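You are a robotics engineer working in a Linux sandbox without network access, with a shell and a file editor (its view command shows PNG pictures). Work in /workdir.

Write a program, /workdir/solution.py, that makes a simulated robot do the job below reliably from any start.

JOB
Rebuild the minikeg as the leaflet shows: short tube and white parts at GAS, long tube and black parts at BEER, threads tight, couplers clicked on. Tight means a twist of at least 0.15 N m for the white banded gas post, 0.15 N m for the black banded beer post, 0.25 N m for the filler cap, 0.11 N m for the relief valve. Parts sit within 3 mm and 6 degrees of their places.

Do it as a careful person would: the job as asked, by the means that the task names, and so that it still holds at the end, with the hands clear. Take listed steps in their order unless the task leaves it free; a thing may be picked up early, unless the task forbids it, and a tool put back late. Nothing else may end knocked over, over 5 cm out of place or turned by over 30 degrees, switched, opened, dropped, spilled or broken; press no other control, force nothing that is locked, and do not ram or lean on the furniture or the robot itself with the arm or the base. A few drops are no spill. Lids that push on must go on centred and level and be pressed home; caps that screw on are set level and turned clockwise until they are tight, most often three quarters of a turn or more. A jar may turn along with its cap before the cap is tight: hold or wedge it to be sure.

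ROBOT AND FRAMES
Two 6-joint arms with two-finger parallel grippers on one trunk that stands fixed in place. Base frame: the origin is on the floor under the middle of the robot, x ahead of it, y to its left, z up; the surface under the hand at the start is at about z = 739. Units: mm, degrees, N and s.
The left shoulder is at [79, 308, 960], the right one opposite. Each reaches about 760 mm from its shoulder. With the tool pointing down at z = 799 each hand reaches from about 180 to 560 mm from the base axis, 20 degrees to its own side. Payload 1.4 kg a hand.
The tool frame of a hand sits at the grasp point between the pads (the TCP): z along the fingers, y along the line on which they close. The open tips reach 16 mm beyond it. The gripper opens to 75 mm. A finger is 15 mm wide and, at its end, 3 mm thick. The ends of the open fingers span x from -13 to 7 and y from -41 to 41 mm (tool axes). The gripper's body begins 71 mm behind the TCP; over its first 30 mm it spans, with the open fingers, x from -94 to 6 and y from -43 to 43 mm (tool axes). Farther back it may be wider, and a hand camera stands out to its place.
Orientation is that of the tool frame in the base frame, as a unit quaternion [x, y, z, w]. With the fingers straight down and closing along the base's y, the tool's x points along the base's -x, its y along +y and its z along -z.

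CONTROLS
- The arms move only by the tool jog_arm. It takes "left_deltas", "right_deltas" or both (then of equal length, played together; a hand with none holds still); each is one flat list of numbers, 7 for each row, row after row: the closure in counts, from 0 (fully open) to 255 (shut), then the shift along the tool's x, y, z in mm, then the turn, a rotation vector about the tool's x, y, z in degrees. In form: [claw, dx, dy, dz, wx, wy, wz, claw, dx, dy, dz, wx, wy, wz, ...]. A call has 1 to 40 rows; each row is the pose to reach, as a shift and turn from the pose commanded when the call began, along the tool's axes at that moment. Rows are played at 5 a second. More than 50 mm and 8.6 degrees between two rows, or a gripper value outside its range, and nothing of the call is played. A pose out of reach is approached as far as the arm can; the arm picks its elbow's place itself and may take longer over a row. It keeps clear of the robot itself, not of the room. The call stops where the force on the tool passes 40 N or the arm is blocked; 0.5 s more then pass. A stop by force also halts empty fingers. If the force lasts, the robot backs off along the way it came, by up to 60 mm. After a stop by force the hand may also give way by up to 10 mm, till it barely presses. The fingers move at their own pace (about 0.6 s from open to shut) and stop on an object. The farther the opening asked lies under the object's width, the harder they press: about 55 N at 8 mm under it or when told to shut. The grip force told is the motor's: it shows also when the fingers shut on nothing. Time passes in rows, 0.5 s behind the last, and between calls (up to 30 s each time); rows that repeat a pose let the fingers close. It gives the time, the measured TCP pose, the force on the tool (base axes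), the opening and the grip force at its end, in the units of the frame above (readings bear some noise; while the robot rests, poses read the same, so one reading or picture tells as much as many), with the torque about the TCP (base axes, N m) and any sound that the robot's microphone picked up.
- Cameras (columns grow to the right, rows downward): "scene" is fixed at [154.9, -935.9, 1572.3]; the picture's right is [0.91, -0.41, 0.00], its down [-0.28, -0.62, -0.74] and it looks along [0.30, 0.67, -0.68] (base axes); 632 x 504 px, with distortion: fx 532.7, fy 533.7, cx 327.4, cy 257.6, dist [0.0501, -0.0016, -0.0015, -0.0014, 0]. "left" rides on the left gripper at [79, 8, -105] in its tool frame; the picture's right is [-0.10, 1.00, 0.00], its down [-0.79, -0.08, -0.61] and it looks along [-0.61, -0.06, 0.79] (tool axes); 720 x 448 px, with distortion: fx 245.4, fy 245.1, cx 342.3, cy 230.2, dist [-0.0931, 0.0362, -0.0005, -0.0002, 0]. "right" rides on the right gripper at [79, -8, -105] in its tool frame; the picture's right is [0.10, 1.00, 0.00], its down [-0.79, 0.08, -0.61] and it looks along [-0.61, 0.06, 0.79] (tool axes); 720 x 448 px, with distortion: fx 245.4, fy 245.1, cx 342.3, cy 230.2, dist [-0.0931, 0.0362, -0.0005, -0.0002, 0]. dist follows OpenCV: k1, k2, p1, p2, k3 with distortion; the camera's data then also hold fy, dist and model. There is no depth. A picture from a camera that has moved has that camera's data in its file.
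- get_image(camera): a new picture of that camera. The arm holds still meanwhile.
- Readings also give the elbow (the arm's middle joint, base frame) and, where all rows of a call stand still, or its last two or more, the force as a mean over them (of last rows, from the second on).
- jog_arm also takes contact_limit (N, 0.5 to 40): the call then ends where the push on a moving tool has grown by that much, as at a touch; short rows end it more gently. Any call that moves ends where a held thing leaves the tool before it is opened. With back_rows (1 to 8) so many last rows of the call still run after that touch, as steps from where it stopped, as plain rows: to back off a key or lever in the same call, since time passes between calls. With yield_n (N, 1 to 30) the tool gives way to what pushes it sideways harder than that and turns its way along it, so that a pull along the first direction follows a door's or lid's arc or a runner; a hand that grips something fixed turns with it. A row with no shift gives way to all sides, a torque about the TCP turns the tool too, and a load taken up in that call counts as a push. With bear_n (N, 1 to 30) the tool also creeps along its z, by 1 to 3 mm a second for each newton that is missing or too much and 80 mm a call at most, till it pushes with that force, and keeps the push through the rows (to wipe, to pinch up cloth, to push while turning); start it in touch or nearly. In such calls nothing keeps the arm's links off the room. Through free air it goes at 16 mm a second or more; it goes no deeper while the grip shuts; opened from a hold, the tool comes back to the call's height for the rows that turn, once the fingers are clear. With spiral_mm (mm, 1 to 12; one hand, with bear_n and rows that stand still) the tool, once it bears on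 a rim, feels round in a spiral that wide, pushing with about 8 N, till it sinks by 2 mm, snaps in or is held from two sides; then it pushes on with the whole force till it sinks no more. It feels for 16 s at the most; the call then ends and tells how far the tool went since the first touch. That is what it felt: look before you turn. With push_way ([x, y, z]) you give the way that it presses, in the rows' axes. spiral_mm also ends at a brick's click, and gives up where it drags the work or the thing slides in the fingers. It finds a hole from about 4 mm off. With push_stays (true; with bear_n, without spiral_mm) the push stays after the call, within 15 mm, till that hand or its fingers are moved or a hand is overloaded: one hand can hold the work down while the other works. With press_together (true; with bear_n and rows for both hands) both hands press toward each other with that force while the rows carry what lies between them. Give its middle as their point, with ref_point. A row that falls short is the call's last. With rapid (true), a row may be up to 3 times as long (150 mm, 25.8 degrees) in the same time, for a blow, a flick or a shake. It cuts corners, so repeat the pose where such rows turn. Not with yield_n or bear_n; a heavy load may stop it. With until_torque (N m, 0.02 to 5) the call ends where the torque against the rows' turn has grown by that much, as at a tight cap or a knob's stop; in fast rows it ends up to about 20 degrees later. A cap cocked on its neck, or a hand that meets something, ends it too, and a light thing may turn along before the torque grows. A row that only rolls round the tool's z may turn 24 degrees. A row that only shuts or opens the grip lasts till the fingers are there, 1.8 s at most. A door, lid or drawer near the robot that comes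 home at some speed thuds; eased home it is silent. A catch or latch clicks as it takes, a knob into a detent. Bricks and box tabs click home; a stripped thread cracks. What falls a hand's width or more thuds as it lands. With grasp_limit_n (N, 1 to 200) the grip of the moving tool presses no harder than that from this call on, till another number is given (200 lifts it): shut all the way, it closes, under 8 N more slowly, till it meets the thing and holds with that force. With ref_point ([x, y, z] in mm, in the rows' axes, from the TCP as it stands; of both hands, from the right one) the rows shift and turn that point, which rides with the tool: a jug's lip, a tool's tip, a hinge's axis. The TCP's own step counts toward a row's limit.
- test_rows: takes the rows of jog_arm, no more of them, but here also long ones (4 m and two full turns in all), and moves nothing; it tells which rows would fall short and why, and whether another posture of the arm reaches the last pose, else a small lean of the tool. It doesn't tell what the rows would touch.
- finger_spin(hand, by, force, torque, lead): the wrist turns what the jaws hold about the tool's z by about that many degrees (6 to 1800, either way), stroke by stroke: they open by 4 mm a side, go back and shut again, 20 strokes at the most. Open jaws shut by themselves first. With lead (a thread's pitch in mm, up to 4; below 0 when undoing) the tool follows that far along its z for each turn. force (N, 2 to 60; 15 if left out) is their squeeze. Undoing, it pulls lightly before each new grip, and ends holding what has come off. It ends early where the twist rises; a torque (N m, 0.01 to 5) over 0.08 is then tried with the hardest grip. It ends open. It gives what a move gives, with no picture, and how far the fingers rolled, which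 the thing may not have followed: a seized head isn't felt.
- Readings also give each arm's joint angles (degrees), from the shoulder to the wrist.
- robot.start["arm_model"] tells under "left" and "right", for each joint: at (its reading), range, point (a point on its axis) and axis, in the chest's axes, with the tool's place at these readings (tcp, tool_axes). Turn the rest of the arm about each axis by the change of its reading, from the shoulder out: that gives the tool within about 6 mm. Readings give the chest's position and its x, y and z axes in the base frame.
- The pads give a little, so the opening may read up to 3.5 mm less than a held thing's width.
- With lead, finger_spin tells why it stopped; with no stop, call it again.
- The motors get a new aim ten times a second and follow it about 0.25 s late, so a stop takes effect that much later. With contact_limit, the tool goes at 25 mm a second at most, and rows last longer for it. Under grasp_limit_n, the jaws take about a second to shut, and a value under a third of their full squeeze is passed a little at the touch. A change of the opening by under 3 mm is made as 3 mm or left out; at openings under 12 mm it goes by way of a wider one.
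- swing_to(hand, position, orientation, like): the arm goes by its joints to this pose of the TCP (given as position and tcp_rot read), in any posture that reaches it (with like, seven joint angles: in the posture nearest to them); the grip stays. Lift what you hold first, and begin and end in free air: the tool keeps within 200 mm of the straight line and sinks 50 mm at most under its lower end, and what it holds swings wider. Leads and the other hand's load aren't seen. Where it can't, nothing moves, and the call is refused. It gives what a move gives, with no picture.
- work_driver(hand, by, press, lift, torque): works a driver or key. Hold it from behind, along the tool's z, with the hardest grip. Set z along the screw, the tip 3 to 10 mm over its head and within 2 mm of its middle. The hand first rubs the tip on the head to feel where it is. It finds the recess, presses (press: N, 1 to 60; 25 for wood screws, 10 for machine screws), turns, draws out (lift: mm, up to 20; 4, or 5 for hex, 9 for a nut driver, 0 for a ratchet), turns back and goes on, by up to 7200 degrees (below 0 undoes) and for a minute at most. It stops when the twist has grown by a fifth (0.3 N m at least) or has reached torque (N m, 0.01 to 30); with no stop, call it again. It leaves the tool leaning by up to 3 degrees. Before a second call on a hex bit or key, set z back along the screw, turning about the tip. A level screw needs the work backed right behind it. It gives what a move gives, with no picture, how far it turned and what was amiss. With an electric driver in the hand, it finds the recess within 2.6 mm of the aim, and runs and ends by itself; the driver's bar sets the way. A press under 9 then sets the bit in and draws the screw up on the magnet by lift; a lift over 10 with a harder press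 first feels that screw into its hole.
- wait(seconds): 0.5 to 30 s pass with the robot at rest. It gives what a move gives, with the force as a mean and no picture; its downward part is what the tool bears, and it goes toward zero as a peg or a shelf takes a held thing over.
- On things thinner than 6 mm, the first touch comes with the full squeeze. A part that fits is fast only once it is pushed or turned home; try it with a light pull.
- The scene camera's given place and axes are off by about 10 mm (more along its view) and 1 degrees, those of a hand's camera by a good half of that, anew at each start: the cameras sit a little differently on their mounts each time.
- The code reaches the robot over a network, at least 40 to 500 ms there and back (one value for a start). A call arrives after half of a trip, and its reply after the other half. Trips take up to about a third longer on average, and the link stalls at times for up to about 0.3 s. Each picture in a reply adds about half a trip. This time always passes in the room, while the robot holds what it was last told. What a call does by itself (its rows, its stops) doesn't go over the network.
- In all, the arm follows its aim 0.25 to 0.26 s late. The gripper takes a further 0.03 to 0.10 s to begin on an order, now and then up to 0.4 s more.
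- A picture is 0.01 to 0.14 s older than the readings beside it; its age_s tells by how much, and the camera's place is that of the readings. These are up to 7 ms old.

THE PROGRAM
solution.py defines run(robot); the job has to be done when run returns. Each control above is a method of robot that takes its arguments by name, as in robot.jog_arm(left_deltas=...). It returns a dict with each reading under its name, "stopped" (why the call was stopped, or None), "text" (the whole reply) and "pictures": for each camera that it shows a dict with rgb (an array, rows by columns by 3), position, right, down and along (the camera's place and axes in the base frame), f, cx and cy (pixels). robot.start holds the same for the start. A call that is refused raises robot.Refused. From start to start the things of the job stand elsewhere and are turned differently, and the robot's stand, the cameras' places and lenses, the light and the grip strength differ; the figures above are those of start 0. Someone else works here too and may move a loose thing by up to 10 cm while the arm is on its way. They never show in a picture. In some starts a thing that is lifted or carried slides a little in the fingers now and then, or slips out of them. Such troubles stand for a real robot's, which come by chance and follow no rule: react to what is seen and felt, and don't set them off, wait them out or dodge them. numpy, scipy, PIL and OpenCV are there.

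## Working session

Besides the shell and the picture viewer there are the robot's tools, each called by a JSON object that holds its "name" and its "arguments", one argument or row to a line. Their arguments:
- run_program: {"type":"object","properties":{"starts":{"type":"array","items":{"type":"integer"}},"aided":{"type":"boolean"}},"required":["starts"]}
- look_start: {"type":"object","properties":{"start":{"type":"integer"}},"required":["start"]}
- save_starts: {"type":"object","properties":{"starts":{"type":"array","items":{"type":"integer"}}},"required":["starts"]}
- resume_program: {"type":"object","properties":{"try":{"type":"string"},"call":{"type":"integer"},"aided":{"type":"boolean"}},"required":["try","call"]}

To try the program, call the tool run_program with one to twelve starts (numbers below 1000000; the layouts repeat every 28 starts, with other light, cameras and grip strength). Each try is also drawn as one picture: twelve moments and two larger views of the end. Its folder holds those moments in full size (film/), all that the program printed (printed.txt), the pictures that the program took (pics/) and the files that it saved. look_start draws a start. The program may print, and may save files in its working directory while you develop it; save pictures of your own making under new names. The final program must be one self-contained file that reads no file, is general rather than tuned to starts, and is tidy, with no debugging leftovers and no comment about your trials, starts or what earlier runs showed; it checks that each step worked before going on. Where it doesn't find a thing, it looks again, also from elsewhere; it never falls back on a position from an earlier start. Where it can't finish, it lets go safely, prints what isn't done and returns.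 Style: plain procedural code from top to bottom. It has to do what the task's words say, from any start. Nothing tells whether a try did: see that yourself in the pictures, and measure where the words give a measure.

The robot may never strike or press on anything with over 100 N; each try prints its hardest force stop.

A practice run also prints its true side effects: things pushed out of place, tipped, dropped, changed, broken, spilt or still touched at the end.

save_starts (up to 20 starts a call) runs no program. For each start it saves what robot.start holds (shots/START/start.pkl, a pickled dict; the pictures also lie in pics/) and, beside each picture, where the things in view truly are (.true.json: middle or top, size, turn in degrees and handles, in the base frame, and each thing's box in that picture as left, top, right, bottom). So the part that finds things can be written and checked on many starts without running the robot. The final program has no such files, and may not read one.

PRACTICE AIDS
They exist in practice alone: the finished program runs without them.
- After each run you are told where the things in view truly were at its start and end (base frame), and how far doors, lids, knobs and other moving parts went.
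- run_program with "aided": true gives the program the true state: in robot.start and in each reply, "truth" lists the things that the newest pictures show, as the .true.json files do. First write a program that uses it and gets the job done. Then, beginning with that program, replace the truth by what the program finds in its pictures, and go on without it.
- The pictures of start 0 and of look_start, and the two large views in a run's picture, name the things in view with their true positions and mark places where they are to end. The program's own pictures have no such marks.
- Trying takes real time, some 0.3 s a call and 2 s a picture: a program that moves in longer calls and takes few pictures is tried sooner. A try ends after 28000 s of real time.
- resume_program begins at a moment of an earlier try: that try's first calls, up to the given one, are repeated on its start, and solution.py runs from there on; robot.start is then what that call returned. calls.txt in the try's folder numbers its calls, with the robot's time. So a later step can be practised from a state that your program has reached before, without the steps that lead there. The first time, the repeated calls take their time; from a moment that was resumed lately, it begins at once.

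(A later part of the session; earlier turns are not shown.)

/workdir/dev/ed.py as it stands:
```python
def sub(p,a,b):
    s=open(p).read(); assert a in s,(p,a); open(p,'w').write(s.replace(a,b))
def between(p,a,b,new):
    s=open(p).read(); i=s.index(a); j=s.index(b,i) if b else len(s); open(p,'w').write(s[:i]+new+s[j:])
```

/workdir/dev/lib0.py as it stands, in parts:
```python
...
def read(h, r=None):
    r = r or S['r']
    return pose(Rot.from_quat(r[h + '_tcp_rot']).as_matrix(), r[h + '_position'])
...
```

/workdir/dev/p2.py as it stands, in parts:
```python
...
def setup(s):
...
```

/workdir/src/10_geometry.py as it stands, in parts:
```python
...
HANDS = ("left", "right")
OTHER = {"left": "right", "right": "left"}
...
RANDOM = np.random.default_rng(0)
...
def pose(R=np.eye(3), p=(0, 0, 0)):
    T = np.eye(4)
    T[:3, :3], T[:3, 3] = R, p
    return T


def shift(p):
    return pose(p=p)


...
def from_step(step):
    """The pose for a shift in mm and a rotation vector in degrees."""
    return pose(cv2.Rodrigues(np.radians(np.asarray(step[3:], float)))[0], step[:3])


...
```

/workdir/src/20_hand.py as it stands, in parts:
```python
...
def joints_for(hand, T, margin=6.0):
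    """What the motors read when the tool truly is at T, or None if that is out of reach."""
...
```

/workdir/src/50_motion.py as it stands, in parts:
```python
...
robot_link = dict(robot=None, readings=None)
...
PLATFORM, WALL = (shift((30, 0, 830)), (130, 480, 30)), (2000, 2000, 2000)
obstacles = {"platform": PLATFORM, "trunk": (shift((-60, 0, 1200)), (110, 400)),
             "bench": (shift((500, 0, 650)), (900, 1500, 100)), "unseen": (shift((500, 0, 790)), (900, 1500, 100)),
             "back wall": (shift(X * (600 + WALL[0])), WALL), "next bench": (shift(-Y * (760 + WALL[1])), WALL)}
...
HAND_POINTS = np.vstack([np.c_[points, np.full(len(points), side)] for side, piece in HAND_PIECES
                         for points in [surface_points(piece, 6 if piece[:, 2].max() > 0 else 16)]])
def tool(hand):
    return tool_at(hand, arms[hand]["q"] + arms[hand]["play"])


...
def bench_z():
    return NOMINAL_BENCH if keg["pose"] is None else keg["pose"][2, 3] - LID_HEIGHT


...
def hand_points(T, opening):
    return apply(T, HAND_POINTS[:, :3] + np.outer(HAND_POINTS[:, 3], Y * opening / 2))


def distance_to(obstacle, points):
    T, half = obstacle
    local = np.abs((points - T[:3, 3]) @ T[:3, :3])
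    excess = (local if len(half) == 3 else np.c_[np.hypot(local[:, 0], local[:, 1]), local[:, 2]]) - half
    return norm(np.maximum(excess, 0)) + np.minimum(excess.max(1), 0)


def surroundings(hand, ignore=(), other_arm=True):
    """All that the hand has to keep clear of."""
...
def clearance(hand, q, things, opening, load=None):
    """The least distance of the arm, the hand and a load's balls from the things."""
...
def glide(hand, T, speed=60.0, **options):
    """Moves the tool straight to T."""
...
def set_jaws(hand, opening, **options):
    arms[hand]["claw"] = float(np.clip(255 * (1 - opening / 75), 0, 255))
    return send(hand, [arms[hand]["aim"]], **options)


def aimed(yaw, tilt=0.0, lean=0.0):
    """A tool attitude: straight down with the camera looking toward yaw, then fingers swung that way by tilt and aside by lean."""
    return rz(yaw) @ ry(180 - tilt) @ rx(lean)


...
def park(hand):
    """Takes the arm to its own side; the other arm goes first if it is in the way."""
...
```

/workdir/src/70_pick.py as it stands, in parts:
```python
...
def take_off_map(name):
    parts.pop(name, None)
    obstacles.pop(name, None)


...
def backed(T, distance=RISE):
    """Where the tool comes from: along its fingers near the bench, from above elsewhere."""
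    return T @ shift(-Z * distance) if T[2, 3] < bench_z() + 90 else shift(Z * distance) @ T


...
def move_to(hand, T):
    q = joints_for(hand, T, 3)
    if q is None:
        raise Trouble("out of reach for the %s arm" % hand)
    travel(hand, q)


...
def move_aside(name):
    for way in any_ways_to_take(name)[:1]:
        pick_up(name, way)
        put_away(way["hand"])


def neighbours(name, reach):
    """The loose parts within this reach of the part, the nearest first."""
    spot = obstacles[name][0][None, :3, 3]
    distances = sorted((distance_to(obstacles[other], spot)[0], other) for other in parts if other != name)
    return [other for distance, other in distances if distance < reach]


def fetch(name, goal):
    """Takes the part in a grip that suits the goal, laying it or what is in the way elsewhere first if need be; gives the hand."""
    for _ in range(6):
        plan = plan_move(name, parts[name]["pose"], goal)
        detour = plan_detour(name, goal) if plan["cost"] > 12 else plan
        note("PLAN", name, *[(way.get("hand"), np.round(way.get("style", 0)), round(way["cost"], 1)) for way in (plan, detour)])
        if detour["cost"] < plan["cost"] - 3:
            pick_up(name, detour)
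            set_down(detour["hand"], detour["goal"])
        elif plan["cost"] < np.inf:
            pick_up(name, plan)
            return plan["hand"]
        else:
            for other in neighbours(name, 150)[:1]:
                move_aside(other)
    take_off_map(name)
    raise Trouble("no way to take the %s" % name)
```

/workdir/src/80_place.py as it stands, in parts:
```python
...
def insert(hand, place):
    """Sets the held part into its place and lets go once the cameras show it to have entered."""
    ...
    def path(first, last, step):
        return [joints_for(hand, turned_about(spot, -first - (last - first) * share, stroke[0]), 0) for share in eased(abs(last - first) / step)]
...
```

View /workdir/tmp/a.png

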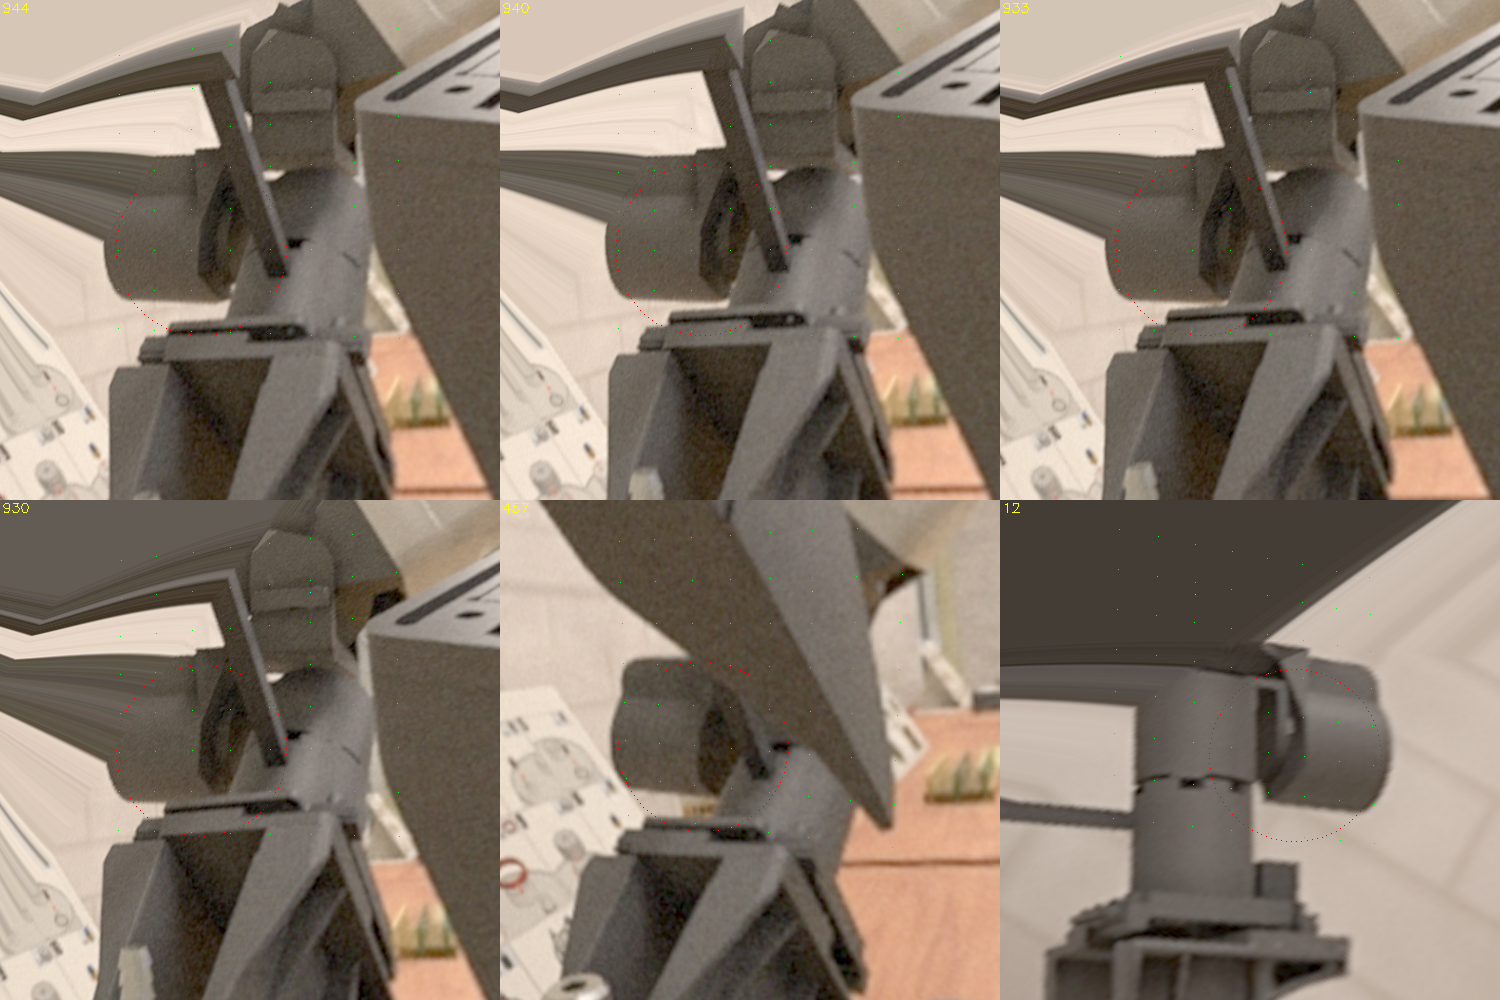

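```bash
cd /workdir && python3 - <<'EOF'
import sys; sys.path.insert(0,'dev')
from ed import *
sub('src/70_pick.py','def neighbours(','''def drag_out(name):
    """Draws a part away from the robot with the shut fingertips pressed on its top."""
    top = obstacles[name][0][:3, 3] * [1, 1, 2] - Z * bench_z() - X * 5
    things = {hand: surroundings(hand, (name,), False) for hand in HANDS}

    def stroke(R):
        T = pose(R, top - R @ (-3, 0, 16))
        T[2, 3] += top[2] - hand_points(T, 0)[HAND_POINTS[:, 2] > 10, 2].min()
        return [backed(T), T, shift(-Z * 7) @ T, shift(X * 55 - Z * 7) @ T, shift(X * 55 + Z * 15) @ T]

    def rated(hand, R):
        postures = [joints_for(hand, T, 4) for T in stroke(R)]
        return (min(clearance(hand, q, things[hand], 0) for q in postures) if all(q is not None for q in postures) else -np.inf), hand, R
    best = [rated(hand, aimed(*RANDOM.uniform(-1, 1, 3) * [180, 70, 70])) for hand in HANDS * 1000]
    for width in np.geomspace(15, 1, 25):
        best = sorted(best, key=lambda entry: -entry[0])[:12]
        best += [rated(hand, R @ from_step(RANDOM.normal(0, width, 6))[:3, :3]) for _, hand, R in best * 6]
    space, hand, R = best[0]
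    note("DRAG", space, hand, R[:, 2], R[:, 1])
    if space > 0:
        park(OTHER[hand])
        set_jaws(hand, 0)
        move_to(hand, stroke(R)[0])
        for T in stroke(R)[1:]:
            glide(hand, T, 20, free=False)
            note("  drag", (tool(hand) - T)[:3, 3], robot_link["readings"][hand + "_force"], robot_link["readings"]["stopped"])


def neighbours(''')
sub('src/70_pick.py','''        else:
            for other in neighbours(name, 150)[:1]:
                move_aside(other)
''','''        elif neighbours(name, 150):
            move_aside(neighbours(name, 150)[0])
        else:
            break
    if distance_to(PLATFORM, obstacles[name][0][None, :3, 3])[0] < 70:
        drag_out(name)
''')
EOF
cat > dev/q14.py <<'EOF'
__name__='x'; exec(open('/workdir/dev/p2.py').read())
class Stop(Exception): pass
def note(*a): print(*a); raise Stop
for s in (38,178):
  for rm in ([],['cap'],['cap','ring']):
    setup(s); [take_off_map(n) for n in rm]; t=time.time()
    try: drag_out('beer post')
    except Stop: print(s,rm,neighbours('beer post',150),'%.0fs'%(time.time()-t))
EOF
python3 dev/q14.py
```

```text
DRAG -1.67592722053611 right [-0.75 -0.24 -0.62] [-0.66  0.17  0.73]
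38 [] ['poppet2', 'cap'] 16s
DRAG -1.8560195000375188 right [-0.75 -0.24 -0.61] [-0.65  0.17  0.74]
38 ['cap'] ['poppet2'] 15s
DRAG -2.0169048351592522 right [-0.75 -0.23 -0.62] [-0.66  0.16  0.74]
38 ['cap', 'ring'] ['poppet2'] 15s
DRAG -5.761838164978258 right [-0.77 -0.21 -0.61] [-0.63  0.09  0.77]
178 [] ['poppet2', 'cap'] 16s
DRAG -6.010608745249311 right [-0.77 -0.23 -0.6 ] [-0.63  0.11  0.76]
178 ['cap'] ['poppet2'] 17s
DRAG -5.992540676002022 right [-0.77 -0.21 -0.61] [-0.63  0.08  0.77]
178 ['cap', 'ring'] ['poppet2'] 15s
```

```bash
cd /workdir; ls; ls runs | tail -20; wc -l src/*.py; cat dev/mk.sh; cat dev/m9.py
```

```text
__pycache__
dev
pics
runs
shots
solution.py
src
start0
tmp
038_start18
038_start19
038_start20
038_start21
038_start22
039_start19
040_start19
040_start23
040_start24
040_start25
040_start26
040_start27
040_start5
040_start8
041_start10
047_start103
047_start23
047_start24
047_start47
047_start66
   154 src/10_geometry.py
   123 src/20_hand.py
   146 src/30_edges.py
   118 src/35_parts.py
   138 src/40_keg.py
   320 src/50_motion.py
   155 src/60_survey.py
   348 src/65_find.py
    72 src/68_close.py
   372 src/70_pick.py
   301 src/80_place.py
   109 src/90_job.py
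  2356 total
#!/bin/bash
# usage: mk.sh main.py
cd /workdir; cat src/*.py dev/harness.py $1 > solution.py; python3 -m py_compile solution.py && wc -l solution.py
def main(robot): job(robot)
```

```bash
cd /workdir; cat src/70_pick.py
```

```text
# ---------------------------------------------------------------- picking up

# Where a part is held: height on the part, how far the fingertips reach below that, the width there, the squeeze in N.
GRIPS = {"short tube": (51, 7, 14, 35), "long tube": (129, 7, 14, 40), "poppet": (19, 4.5, 11, 25), "gas post": (14, 9, 25.5, 55),
         "beer post": (14, 9, 25.5, 55), "ring": (6.5, 3.5, 6, 12), "cap": (15, 8, 53.6, 55), "valve": (20, 8, 20.4, 45),
         "gas coupler": (25, 9, 26, 55), "beer coupler": (25, 9, 26, 55)}
RISE, SLACK = 45.0, 14.0
parts = {}


def put_down_on_map(name, kind, T):
    parts[name] = dict(kind=kind, pose=T)
    obstacles[name] = bounds(kind, T)


def take_off_map(name):
    parts.pop(name, None)
    obstacles.pop(name, None)


def upright(T):
    return bool(abs(T[2, 2]) > 0.7)


def plain(T):
    """The same place for a round part, with its y axis level."""
    return pose(rz(heading(T[:3, 2])) @ ry(angle(T[:3, 2], Z)), T[:3, 3])


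def grips_on(kind, T, slant, skew=0, roll=0, edge=0, along=0, narrower=0):
    """Ways to hold a part that rests at T, with the tool at this slant to its axis; a lying part at no slant is taken by its ends.

    With a skew the closing jaws turn a lying part by that much. Roll is added to the turns round the part's axis, edge moves
    the part toward the pads' front edges, along moves the pads along the part, and narrower is taken off the jaws' opening.
    """
    height, depth, width, _ = GRIPS[kind]
    attitudes = [aimed(0, slant)]
    if "tube" in kind and not upright(T):
        height, width = length_of(kind) - (17 if slant < 0 else 24), 7.6
    if abs(slant) < 30 and not upright(T):
        height, width, attitudes, along = length_of(kind) / 2, length_of(kind), [rx(90), rx(-90)], 0
    spot, opening = apply(T, Z * (height + along)), min(75, width + SLACK + abs(skew) / 3 - abs(narrower))
    floor = keg["pose"][2, 3] if spot[2] > keg["pose"][2, 3] and norm((spot - keg["pose"][:3, 3])[:2]) < KEG_RADIUS + 15 else bench_z()
    cost = abs(slant) / 25 * upright(T) + 5 * (len(attitudes) - 1) + (skew / 15) ** 2 + (abs(edge) + abs(along) + abs(narrower)) / 4
    for turn, attitude, wall in itertools.product(range(0, 360, 15), attitudes, (-24, 24) if kind == "ring" else [0]):
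        part = turned_about(spot, skew, plain(T)) @ pose(rz(turn + roll))
        R = part[:3, :3] @ attitude
        reach = min(depth, spot[2] - floor - 1.5 - abs(R[2, 1]) * (opening / 2 + 3))
        if R[2, 2] < -0.4 and abs(R[2, 1]) < (0.3 if reach > 3.5 else 0.1):
            down = -unit(R[2] * [1, 0, 1])
            aside = 7.5 * np.clip(down[0] / 0.7, -1, 1)
            pad = np.array([aside + edge - 3.3, 0, 16.3]) - (max(reach, 3.5) - (7.5 - abs(aside)) * abs(down[0])) * down
            pad[2] -= max(abs(slant) - 35, 0) / 5 if "tube" in kind and upright(T) else 0
            place = pose(R, spot + wall * part[:3, 1] - R @ pad)
            yield dict(tool=place, grip=inverse(place) @ part, pad=pad, width=width, opening=opening, cost=cost)


def backed(T, distance=RISE):
    """Where the tool comes from: along its fingers near the bench, from above elsewhere."""
    return T @ shift(-Z * distance) if T[2, 3] < bench_z() + 90 else shift(Z * distance) @ T


def descent(kind, T):
    """How far a tool at T, which holds the part at the mouth of its place, can lead it down."""
    way = HEIGHTS[kind]["mouth"] - HEIGHTS[kind]["led"]
    return min(way, hand_points(T, 0)[:, 2].min() - keg["pose"][2, 3] - STUB_HEIGHT - 5) if "tube" in kind else way


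def blind_at(hand, T):
    """Whether the platform hides the fingertips' goal from the hand's camera on the way to T."""
    platform, planes, margin = box_hull(*PLATFORM, 8.0)
    eyes = [(inverse(platform) @ backed(T, distance) @ mount(hand))[:3, 3] for distance in (25, RISE)]
    return behind_hull(np.array(eyes), apply(inverse(platform) @ T, Z * 16), planes, margin).any()


def handiest(hand, poses, name, opening, bound=np.inf, goal=None, margin=6.0):
    """Of these tool poses the one that suits best for work and for the way there: its awkwardness and its index."""
    heights, reachable, best = HEIGHTS[kind_of(name)], [], (bound, None)
    fitting = goal is not None and goal[2, 3] > keg["pose"][2, 3]
    for index, T in enumerate(poses):
        if joints_for(hand, T, margin) is None:
            continue
        lifts = (min(0, 5 - descent(kind_of(name), T)), heights["top"] - heights["mouth"] + 30) if fitting else ()
        postures = [joints_for(hand, place, margin) for place in [T, backed(T, RISE / 2), backed(T)] + [shift(Z * lift) @ T for lift in lifts]]
        over_bench = hand_points(T, opening)[HAND_POINTS[:, 2] < -30, 2].min() - bench_z()
        if over_bench > 6 and all(q is not None for q in postures):
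            slack = np.minimum(np.min(postures, 0) - JOINT_MIN, JOINT_MAX - np.max(postures, 0))
            reachable.append((15 / over_bench + (8 / slack).sum() + 4 * abs(T[2, 1]), index, postures))
    things = surroundings(hand, ("bench", name), False) if reachable else []
    for strain, index, postures in sorted(reachable):
        if strain + 0.3 < best[0]:
            space = min(clearance(hand, q, things, opening) for q in postures)
            cost = strain + (12 / space if space > 2 else 12 - 3 * space) + 6 * (goal is None and blind_at(hand, poses[index]))
            if space > -10 and cost < best[0]:
                best = (cost, index)
    return best


def holds_at(goal, grip, step=15):
    """Tool poses that hold a part at the goal."""
    poses = [plain(goal) @ pose(rz(turn)) @ inverse(grip) for turn in range(0, 360, step)]
    return [T for T in poses if T[2, 2] < 0.2 and abs(T[2, 1]) < 0.2]


def ways_to_take(name, T, styles):
    """For each hand and style of grip, the handiest way to take the part from T; the best come first."""
    ways = []
    for style in styles:
        holds = list(grips_on(parts[name]["kind"], T, *style))
        for hand in HANDS if holds else ():
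            cost, index = handiest(hand, [hold["tool"] for hold in holds], name, holds[0]["opening"])
            if index is not None:
                ways.append(dict(holds[index], cost=cost + holds[index]["cost"], hand=hand, style=style))
    return sorted(ways, key=lambda way: way["cost"])


def best_move(name, ways, goal):
    """Of these ways to take a part the best for bringing it to the goal; the cost is infinite if none will do."""
    best = dict(cost=np.inf)
    for way in ways:
        cost = way["cost"] + angle(way["grip"][:3, 2], -Z) / 25 * upright(goal)
        if cost + 1.5 < best["cost"]:
            putting, index = handiest(way["hand"], holds_at(goal, way["grip"]), name, way["opening"], best["cost"] - cost, goal)
            if index is not None:
                best = dict(way, cost=cost + putting, goal=goal)
    return best


def plan_move(name, start, goal):
    """The best hand and grip to take a part from start to its place on the keg; a grip that brings the camera down to the lid comes last."""
    if upright(start):
        ways = ways_to_take(name, start, zip((0, 15, -15, 30, -30, 40, -42, 50, -50, 58, 65)))
    else:
        ways = ways_to_take(name, start, itertools.product((-42, -48, -55, -62), (0, 12, -12)))
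        ways += [dict(way, cost=way["cost"] + 7) for way in ways_to_take(name, start, zip((58, 64, 70)))]
    return best_move(name, ways, goal)


def any_ways_to_take(name):
    """Ways to take a part however it may then sit in the hand, bred from random ones."""
    T, ways = parts[name]["pose"], []
    limits = np.array([70, 0, 8, 3, 0, 6] if upright(T) else [140, 40, 8, 5, 6, 8])
    for generation in range(12):
        styles = RANDOM.uniform(-1, 1, (120, 6)) * limits * [1, *[min(1, (generation + 1) / 3)] * 5]
        for k, way in enumerate(ways[:8] * 10):
            styles[k] = np.clip(way["style"] + RANDOM.normal(0, [5, 4, 3, 1.5, 2, 2]), -limits, limits)
        ways = sorted(ways + ways_to_take(name, T, styles), key=lambda way: way["cost"])[:12]
        if ways and ways[0]["cost"] < 6 + generation:
            break
    return [way for way in ways if way["cost"] < 28]


def resting(kind, place, yaw, tilt):
    """The pose of a part that rests on the bench with its middle over the place."""
    T = pose(rz(yaw) @ ry(tilt), (place[0], place[1], 0)) @ shift(-Z * length_of(kind) / 2)
    c, s = cos_sin(tilt)
    T[2, 3] = bench_z() - (PROFILES[kind][:, 0] * c - PROFILES[kind][:, 1] * s).min()
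    return T


def free_spots(name):
    """Places on the bench where there is room to put the part."""
    spots = corners(range(240, 560, 10), range(-420, 420, 10), [bench_z() + 10])
    spots = spots[from_edge(spots) > 130]
    space = np.min([distance_to(thing, spots) for thing in surroundings("left", ("bench", name), False)], axis=0)
    return spots[space > min(85, np.percentile(space, 90))]


def plan_detour(name, goal):
    """A move to a free place on the bench from which the part can be taken to the goal; its cost is that of the move from there."""
    kind, ways, spots = parts[name]["kind"], any_ways_to_take(name), free_spots(name)
    least, best = np.inf, dict(cost=np.inf)
    for attempt in range(240 if ways else 0):
        spot = spots[RANDOM.integers(len(spots))]
        yaw = heading(ARM_BASE[HANDS[attempt % 2]] - spot) + RANDOM.uniform(-90, 90)
        first = best_move(name, ways, resting(kind, spot, yaw, LYING_TILT.get(kind, 0)))
        if first["cost"] + 11 < least:
            second = min(plan_move(name, first["goal"], goal)["cost"], 40 + abs(spot[1]) / 40)
            if first["cost"] + 2 * second < least:
                least, best = first["cost"] + 2 * second, dict(first, cost=second)
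        if least - ways[0]["cost"] < 14 + attempt / 4:
            break
    return best


def fit_part(views, kind, T, spread, reaches, axes=np.eye(3)):
    """Fits a part's pose; spread gives its freedom along the axes in mm and round them in degrees."""
    centre = shift(Z * length_of(kind) / 2)
    outline = part_outline(kind)

    def centred(eye):
        return outline(apply(centre, eye)) - np.r_[centre[:3, 3], np.zeros(4)]
    moves = np.diag(spread) @ np.kron(np.eye(2), axes.T @ T[:3, :3]) * [1, 1, 1, 1, 1, 0]
    fit = fit_outline(views, centred, T @ centre, moves, reaches)
    return dict(fit, pose=fit["pose"] @ inverse(centre))


def move_to(hand, T):
    q = joints_for(hand, T, 3)
    if q is None:
        raise Trouble("out of reach for the %s arm" % hand)
    travel(hand, q)


def sight_part(hand, name, miss):
    """Corrects the part's place on the map, which may be off by about this many mm, by a look from close by."""
    kind, T, view = parts[name]["kind"], parts[name]["pose"], look(hand)
    view["hulls"] += [box_hull(*obstacles[thing], 0.0) for thing in ("platform", "block", "rack")]
    spread = [miss, miss, 1, 1, 1, 0] if upright(T) else [miss, miss, 1, 0, 4 if "post" in kind else 1, 50 * miss / length_of(kind)]
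    pivot = pose(rz(heading(T[:3, 2])), middle_of(kind, T))
    found, score = likeliest(search_part([view], kind, T, spread, pivot) for _ in range(3))
    note("pick fit", name, score, to_step(inverse(pivot) @ found @ inverse(T) @ pivot))
    if score < SEEN and visible(view, apply(T, SKINS[kind][:, :3])).mean() < 0.3:
        return
    if score < SEEN:
        take_off_map(name)
        raise Trouble("the %s isn't where it was" % name)
    middle = middle_of(kind, found)
    sight, lift = unit(middle - view["camera"][:3, 3]), middle[2] - pivot[2, 3]
    put_down_on_map(name, kind, shift(-sight * lift * sight[2] / (sight[2] ** 2 + 0.15)) @ found)


def still_held(hand):
    return -4.5 < gap(hand) - arms[hand]["held"]["width"] < 3.5


def check_held(hand):
    if not still_held(hand):
        raise Trouble("the %s slipped out" % arms[hand]["held"]["name"])


def moved_along(plan, start, T):
    """The planned hold for a part that turns out to rest at T rather than at start."""
    spot = apply(plan["tool"], plan["pad"])
    step = apply(T @ inverse(start), spot) - spot
    yaw = 0 if upright(T) else wrap(heading(T[:3, 2]) - heading(start[:3, 2]))
    if norm(step) > 14 or abs(yaw) > 20:
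        raise Trouble("the part doesn't lie as it seemed to")
    step[2] = max(step[2], -(spot[2] - bench_z()) / 25)
    turn = shift(step) @ turned_about(spot, yaw, np.eye(4))
    return dict(plan, tool=turn @ plan["tool"], grip=inverse(turn @ plan["tool"]) @ T @ inverse(start) @ plan["tool"] @ plan["grip"])


def pick_up(name, plan):
    hand, kind, start = plan["hand"], parts[name]["kind"], parts[name]["pose"]
    park(OTHER[hand])
    space = clearance(hand, joints_for(hand, backed(plan["tool"]), 0), surroundings(hand), 75)
    set_jaws(hand, np.clip(75 + 2 * (space - 8), plan["opening"], 75))
    move_to(hand, backed(plan["tool"]))
    sight_part(hand, name, 4.5)
    set_jaws(hand, plan["opening"])
    glide(hand, backed(moved_along(plan, start, parts[name]["pose"])["tool"], 25))
    sight_part(hand, name, 2.0)
    held = dict(moved_along(plan, start, parts[name]["pose"]), name=name, kind=kind)
    glide(hand, held["tool"], 25)
    miss = settle(hand, held["pad"], apply(held["tool"], held["pad"]), 1.0, 6, 0.7)
    note("pick miss", miss)
    if miss > 3.5:
        glide(hand, backed(held["tool"]))
        raise Trouble("the fingers don't get to the %s" % name)
    set_jaws(hand, 0, grasp_limit_n=GRIPS[kind][3])
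    slip = inverse(tool(hand)) @ held["tool"]
    note("at grasp", to_step(slip), "width", gap(hand))
    arms[hand]["held"] = dict(held, grip=shift(-Y * apply(slip, held["pad"])) @ slip @ held["grip"])
    take_off_map(name)
    if not still_held(hand):
        let_go(hand)
        raise Trouble("the fingers missed the %s" % name)
    glide(hand, backed(held["tool"]), 50)
    check_held(hand)


def let_go(hand):
    set_jaws(hand, arms[hand]["held"]["width"] + SLACK)
    arms[hand]["held"] = None
    glide(hand, backed(tool(hand)))


def hold_for(hand, goal):
    held = arms[hand]["held"]
    poses = holds_at(goal, held["grip"], 5)
    index = handiest(hand, poses, held["name"], held["width"] + SLACK, 24, goal, 3.2)[1]
    if index is None:
        raise Trouble("the %s can't be brought to its place in this grip" % held["name"])
    return poses[index]


def set_down(hand, goal):
    held = arms[hand]["held"]
    T = hold_for(hand, goal)
    move_to(hand, backed(T))
    check_held(hand)
    glide(hand, shift(Z * 5) @ T)
    glide(hand, shift(-Z * 1.5) @ T, 15)
    put_down_on_map(held["name"], held["kind"], goal)
    let_go(hand)


def put_away(hand):
    """Lays or stands the held part on a free place of the bench, away from where it is now."""
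    held = arms[hand]["held"]
    spots = sorted(RANDOM.permutation(free_spots(held["name"]))[:60], key=lambda spot: norm((spot - tool(hand)[:3, 3])[:2]) < 150)
    for tilt, spot in itertools.product((LYING_TILT.get(held["kind"], 0), 0, 45), spots):
        goal = resting(held["kind"], spot, RANDOM.uniform(0, 360), tilt)
        if handiest(hand, holds_at(goal, held["grip"]), held["name"], held["width"] + SLACK, 8)[1] is not None:
            return set_down(hand, goal)
    raise Trouble("no place to put the %s" % held["name"])


def move_aside(name):
    for way in any_ways_to_take(name)[:1]:
        pick_up(name, way)
        put_away(way["hand"])


def drag_out(name):
    """Draws a part away from the robot with the shut fingertips pressed on its top."""
    top = obstacles[name][0][:3, 3] * [1, 1, 2] - Z * bench_z() - X * 5
    things = {hand: surroundings(hand, (name,), False) for hand in HANDS}

    def stroke(R):
        T = pose(R, top - R @ (-3, 0, 16))
        T[2, 3] += top[2] - hand_points(T, 0)[HAND_POINTS[:, 2] > 10, 2].min()
        return [backed(T), T, shift(-Z * 7) @ T, shift(X * 55 - Z * 7) @ T, shift(X * 55 + Z * 15) @ T]

    def rated(hand, R):
        postures = [joints_for(hand, T, 4) for T in stroke(R)]
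        return (min(clearance(hand, q, things[hand], 0) for q in postures) if all(q is not None for q in postures) else -np.inf), hand, R
    best = [rated(hand, aimed(*RANDOM.uniform(-1, 1, 3) * [180, 70, 70])) for hand in HANDS * 1000]
    for width in np.geomspace(15, 1, 25):
        best = sorted(best, key=lambda entry: -entry[0])[:12]
        best += [rated(hand, R @ from_step(RANDOM.normal(0, width, 6))[:3, :3]) for _, hand, R in best * 6]
    space, hand, R = best[0]
    note("DRAG", space, hand, R[:, 2], R[:, 1])
    if space > 0:
        park(OTHER[hand])
        set_jaws(hand, 0)
        move_to(hand, stroke(R)[0])
        for T in stroke(R)[1:]:
            glide(hand, T, 20, free=False)
            note("  drag", (tool(hand) - T)[:3, 3], robot_link["readings"][hand + "_force"], robot_link["readings"]["stopped"])


def neighbours(name, reach):
    """The loose parts within this reach of the part, the nearest first."""
    spot = obstacles[name][0][None, :3, 3]
    distances = sorted((distance_to(obstacles[other], spot)[0], other) for other in parts if other != name)
    return [other for distance, other in distances if distance < reach]


def fetch(name, goal):
    """Takes the part in a grip that suits the goal, laying it or what is in the way elsewhere first if need be; gives the hand."""
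    for _ in range(6):
        plan = plan_move(name, parts[name]["pose"], goal)
        detour = plan_detour(name, goal) if plan["cost"] > 12 else plan
        note("PLAN", name, *[(way.get("hand"), np.round(way.get("style", 0)), round(way["cost"], 1)) for way in (plan, detour)])
        if detour["cost"] < plan["cost"] - 3:
            pick_up(name, detour)
            set_down(detour["hand"], detour["goal"])
        elif plan["cost"] < np.inf:
            pick_up(name, plan)
            return plan["hand"]
        elif neighbours(name, 150):
            move_aside(neighbours(name, 150)[0])
        else:
            break
    if distance_to(PLATFORM, obstacles[name][0][None, :3, 3])[0] < 70:
        drag_out(name)
    take_off_map(name)
    raise Trouble("no way to take the %s" % name)
```

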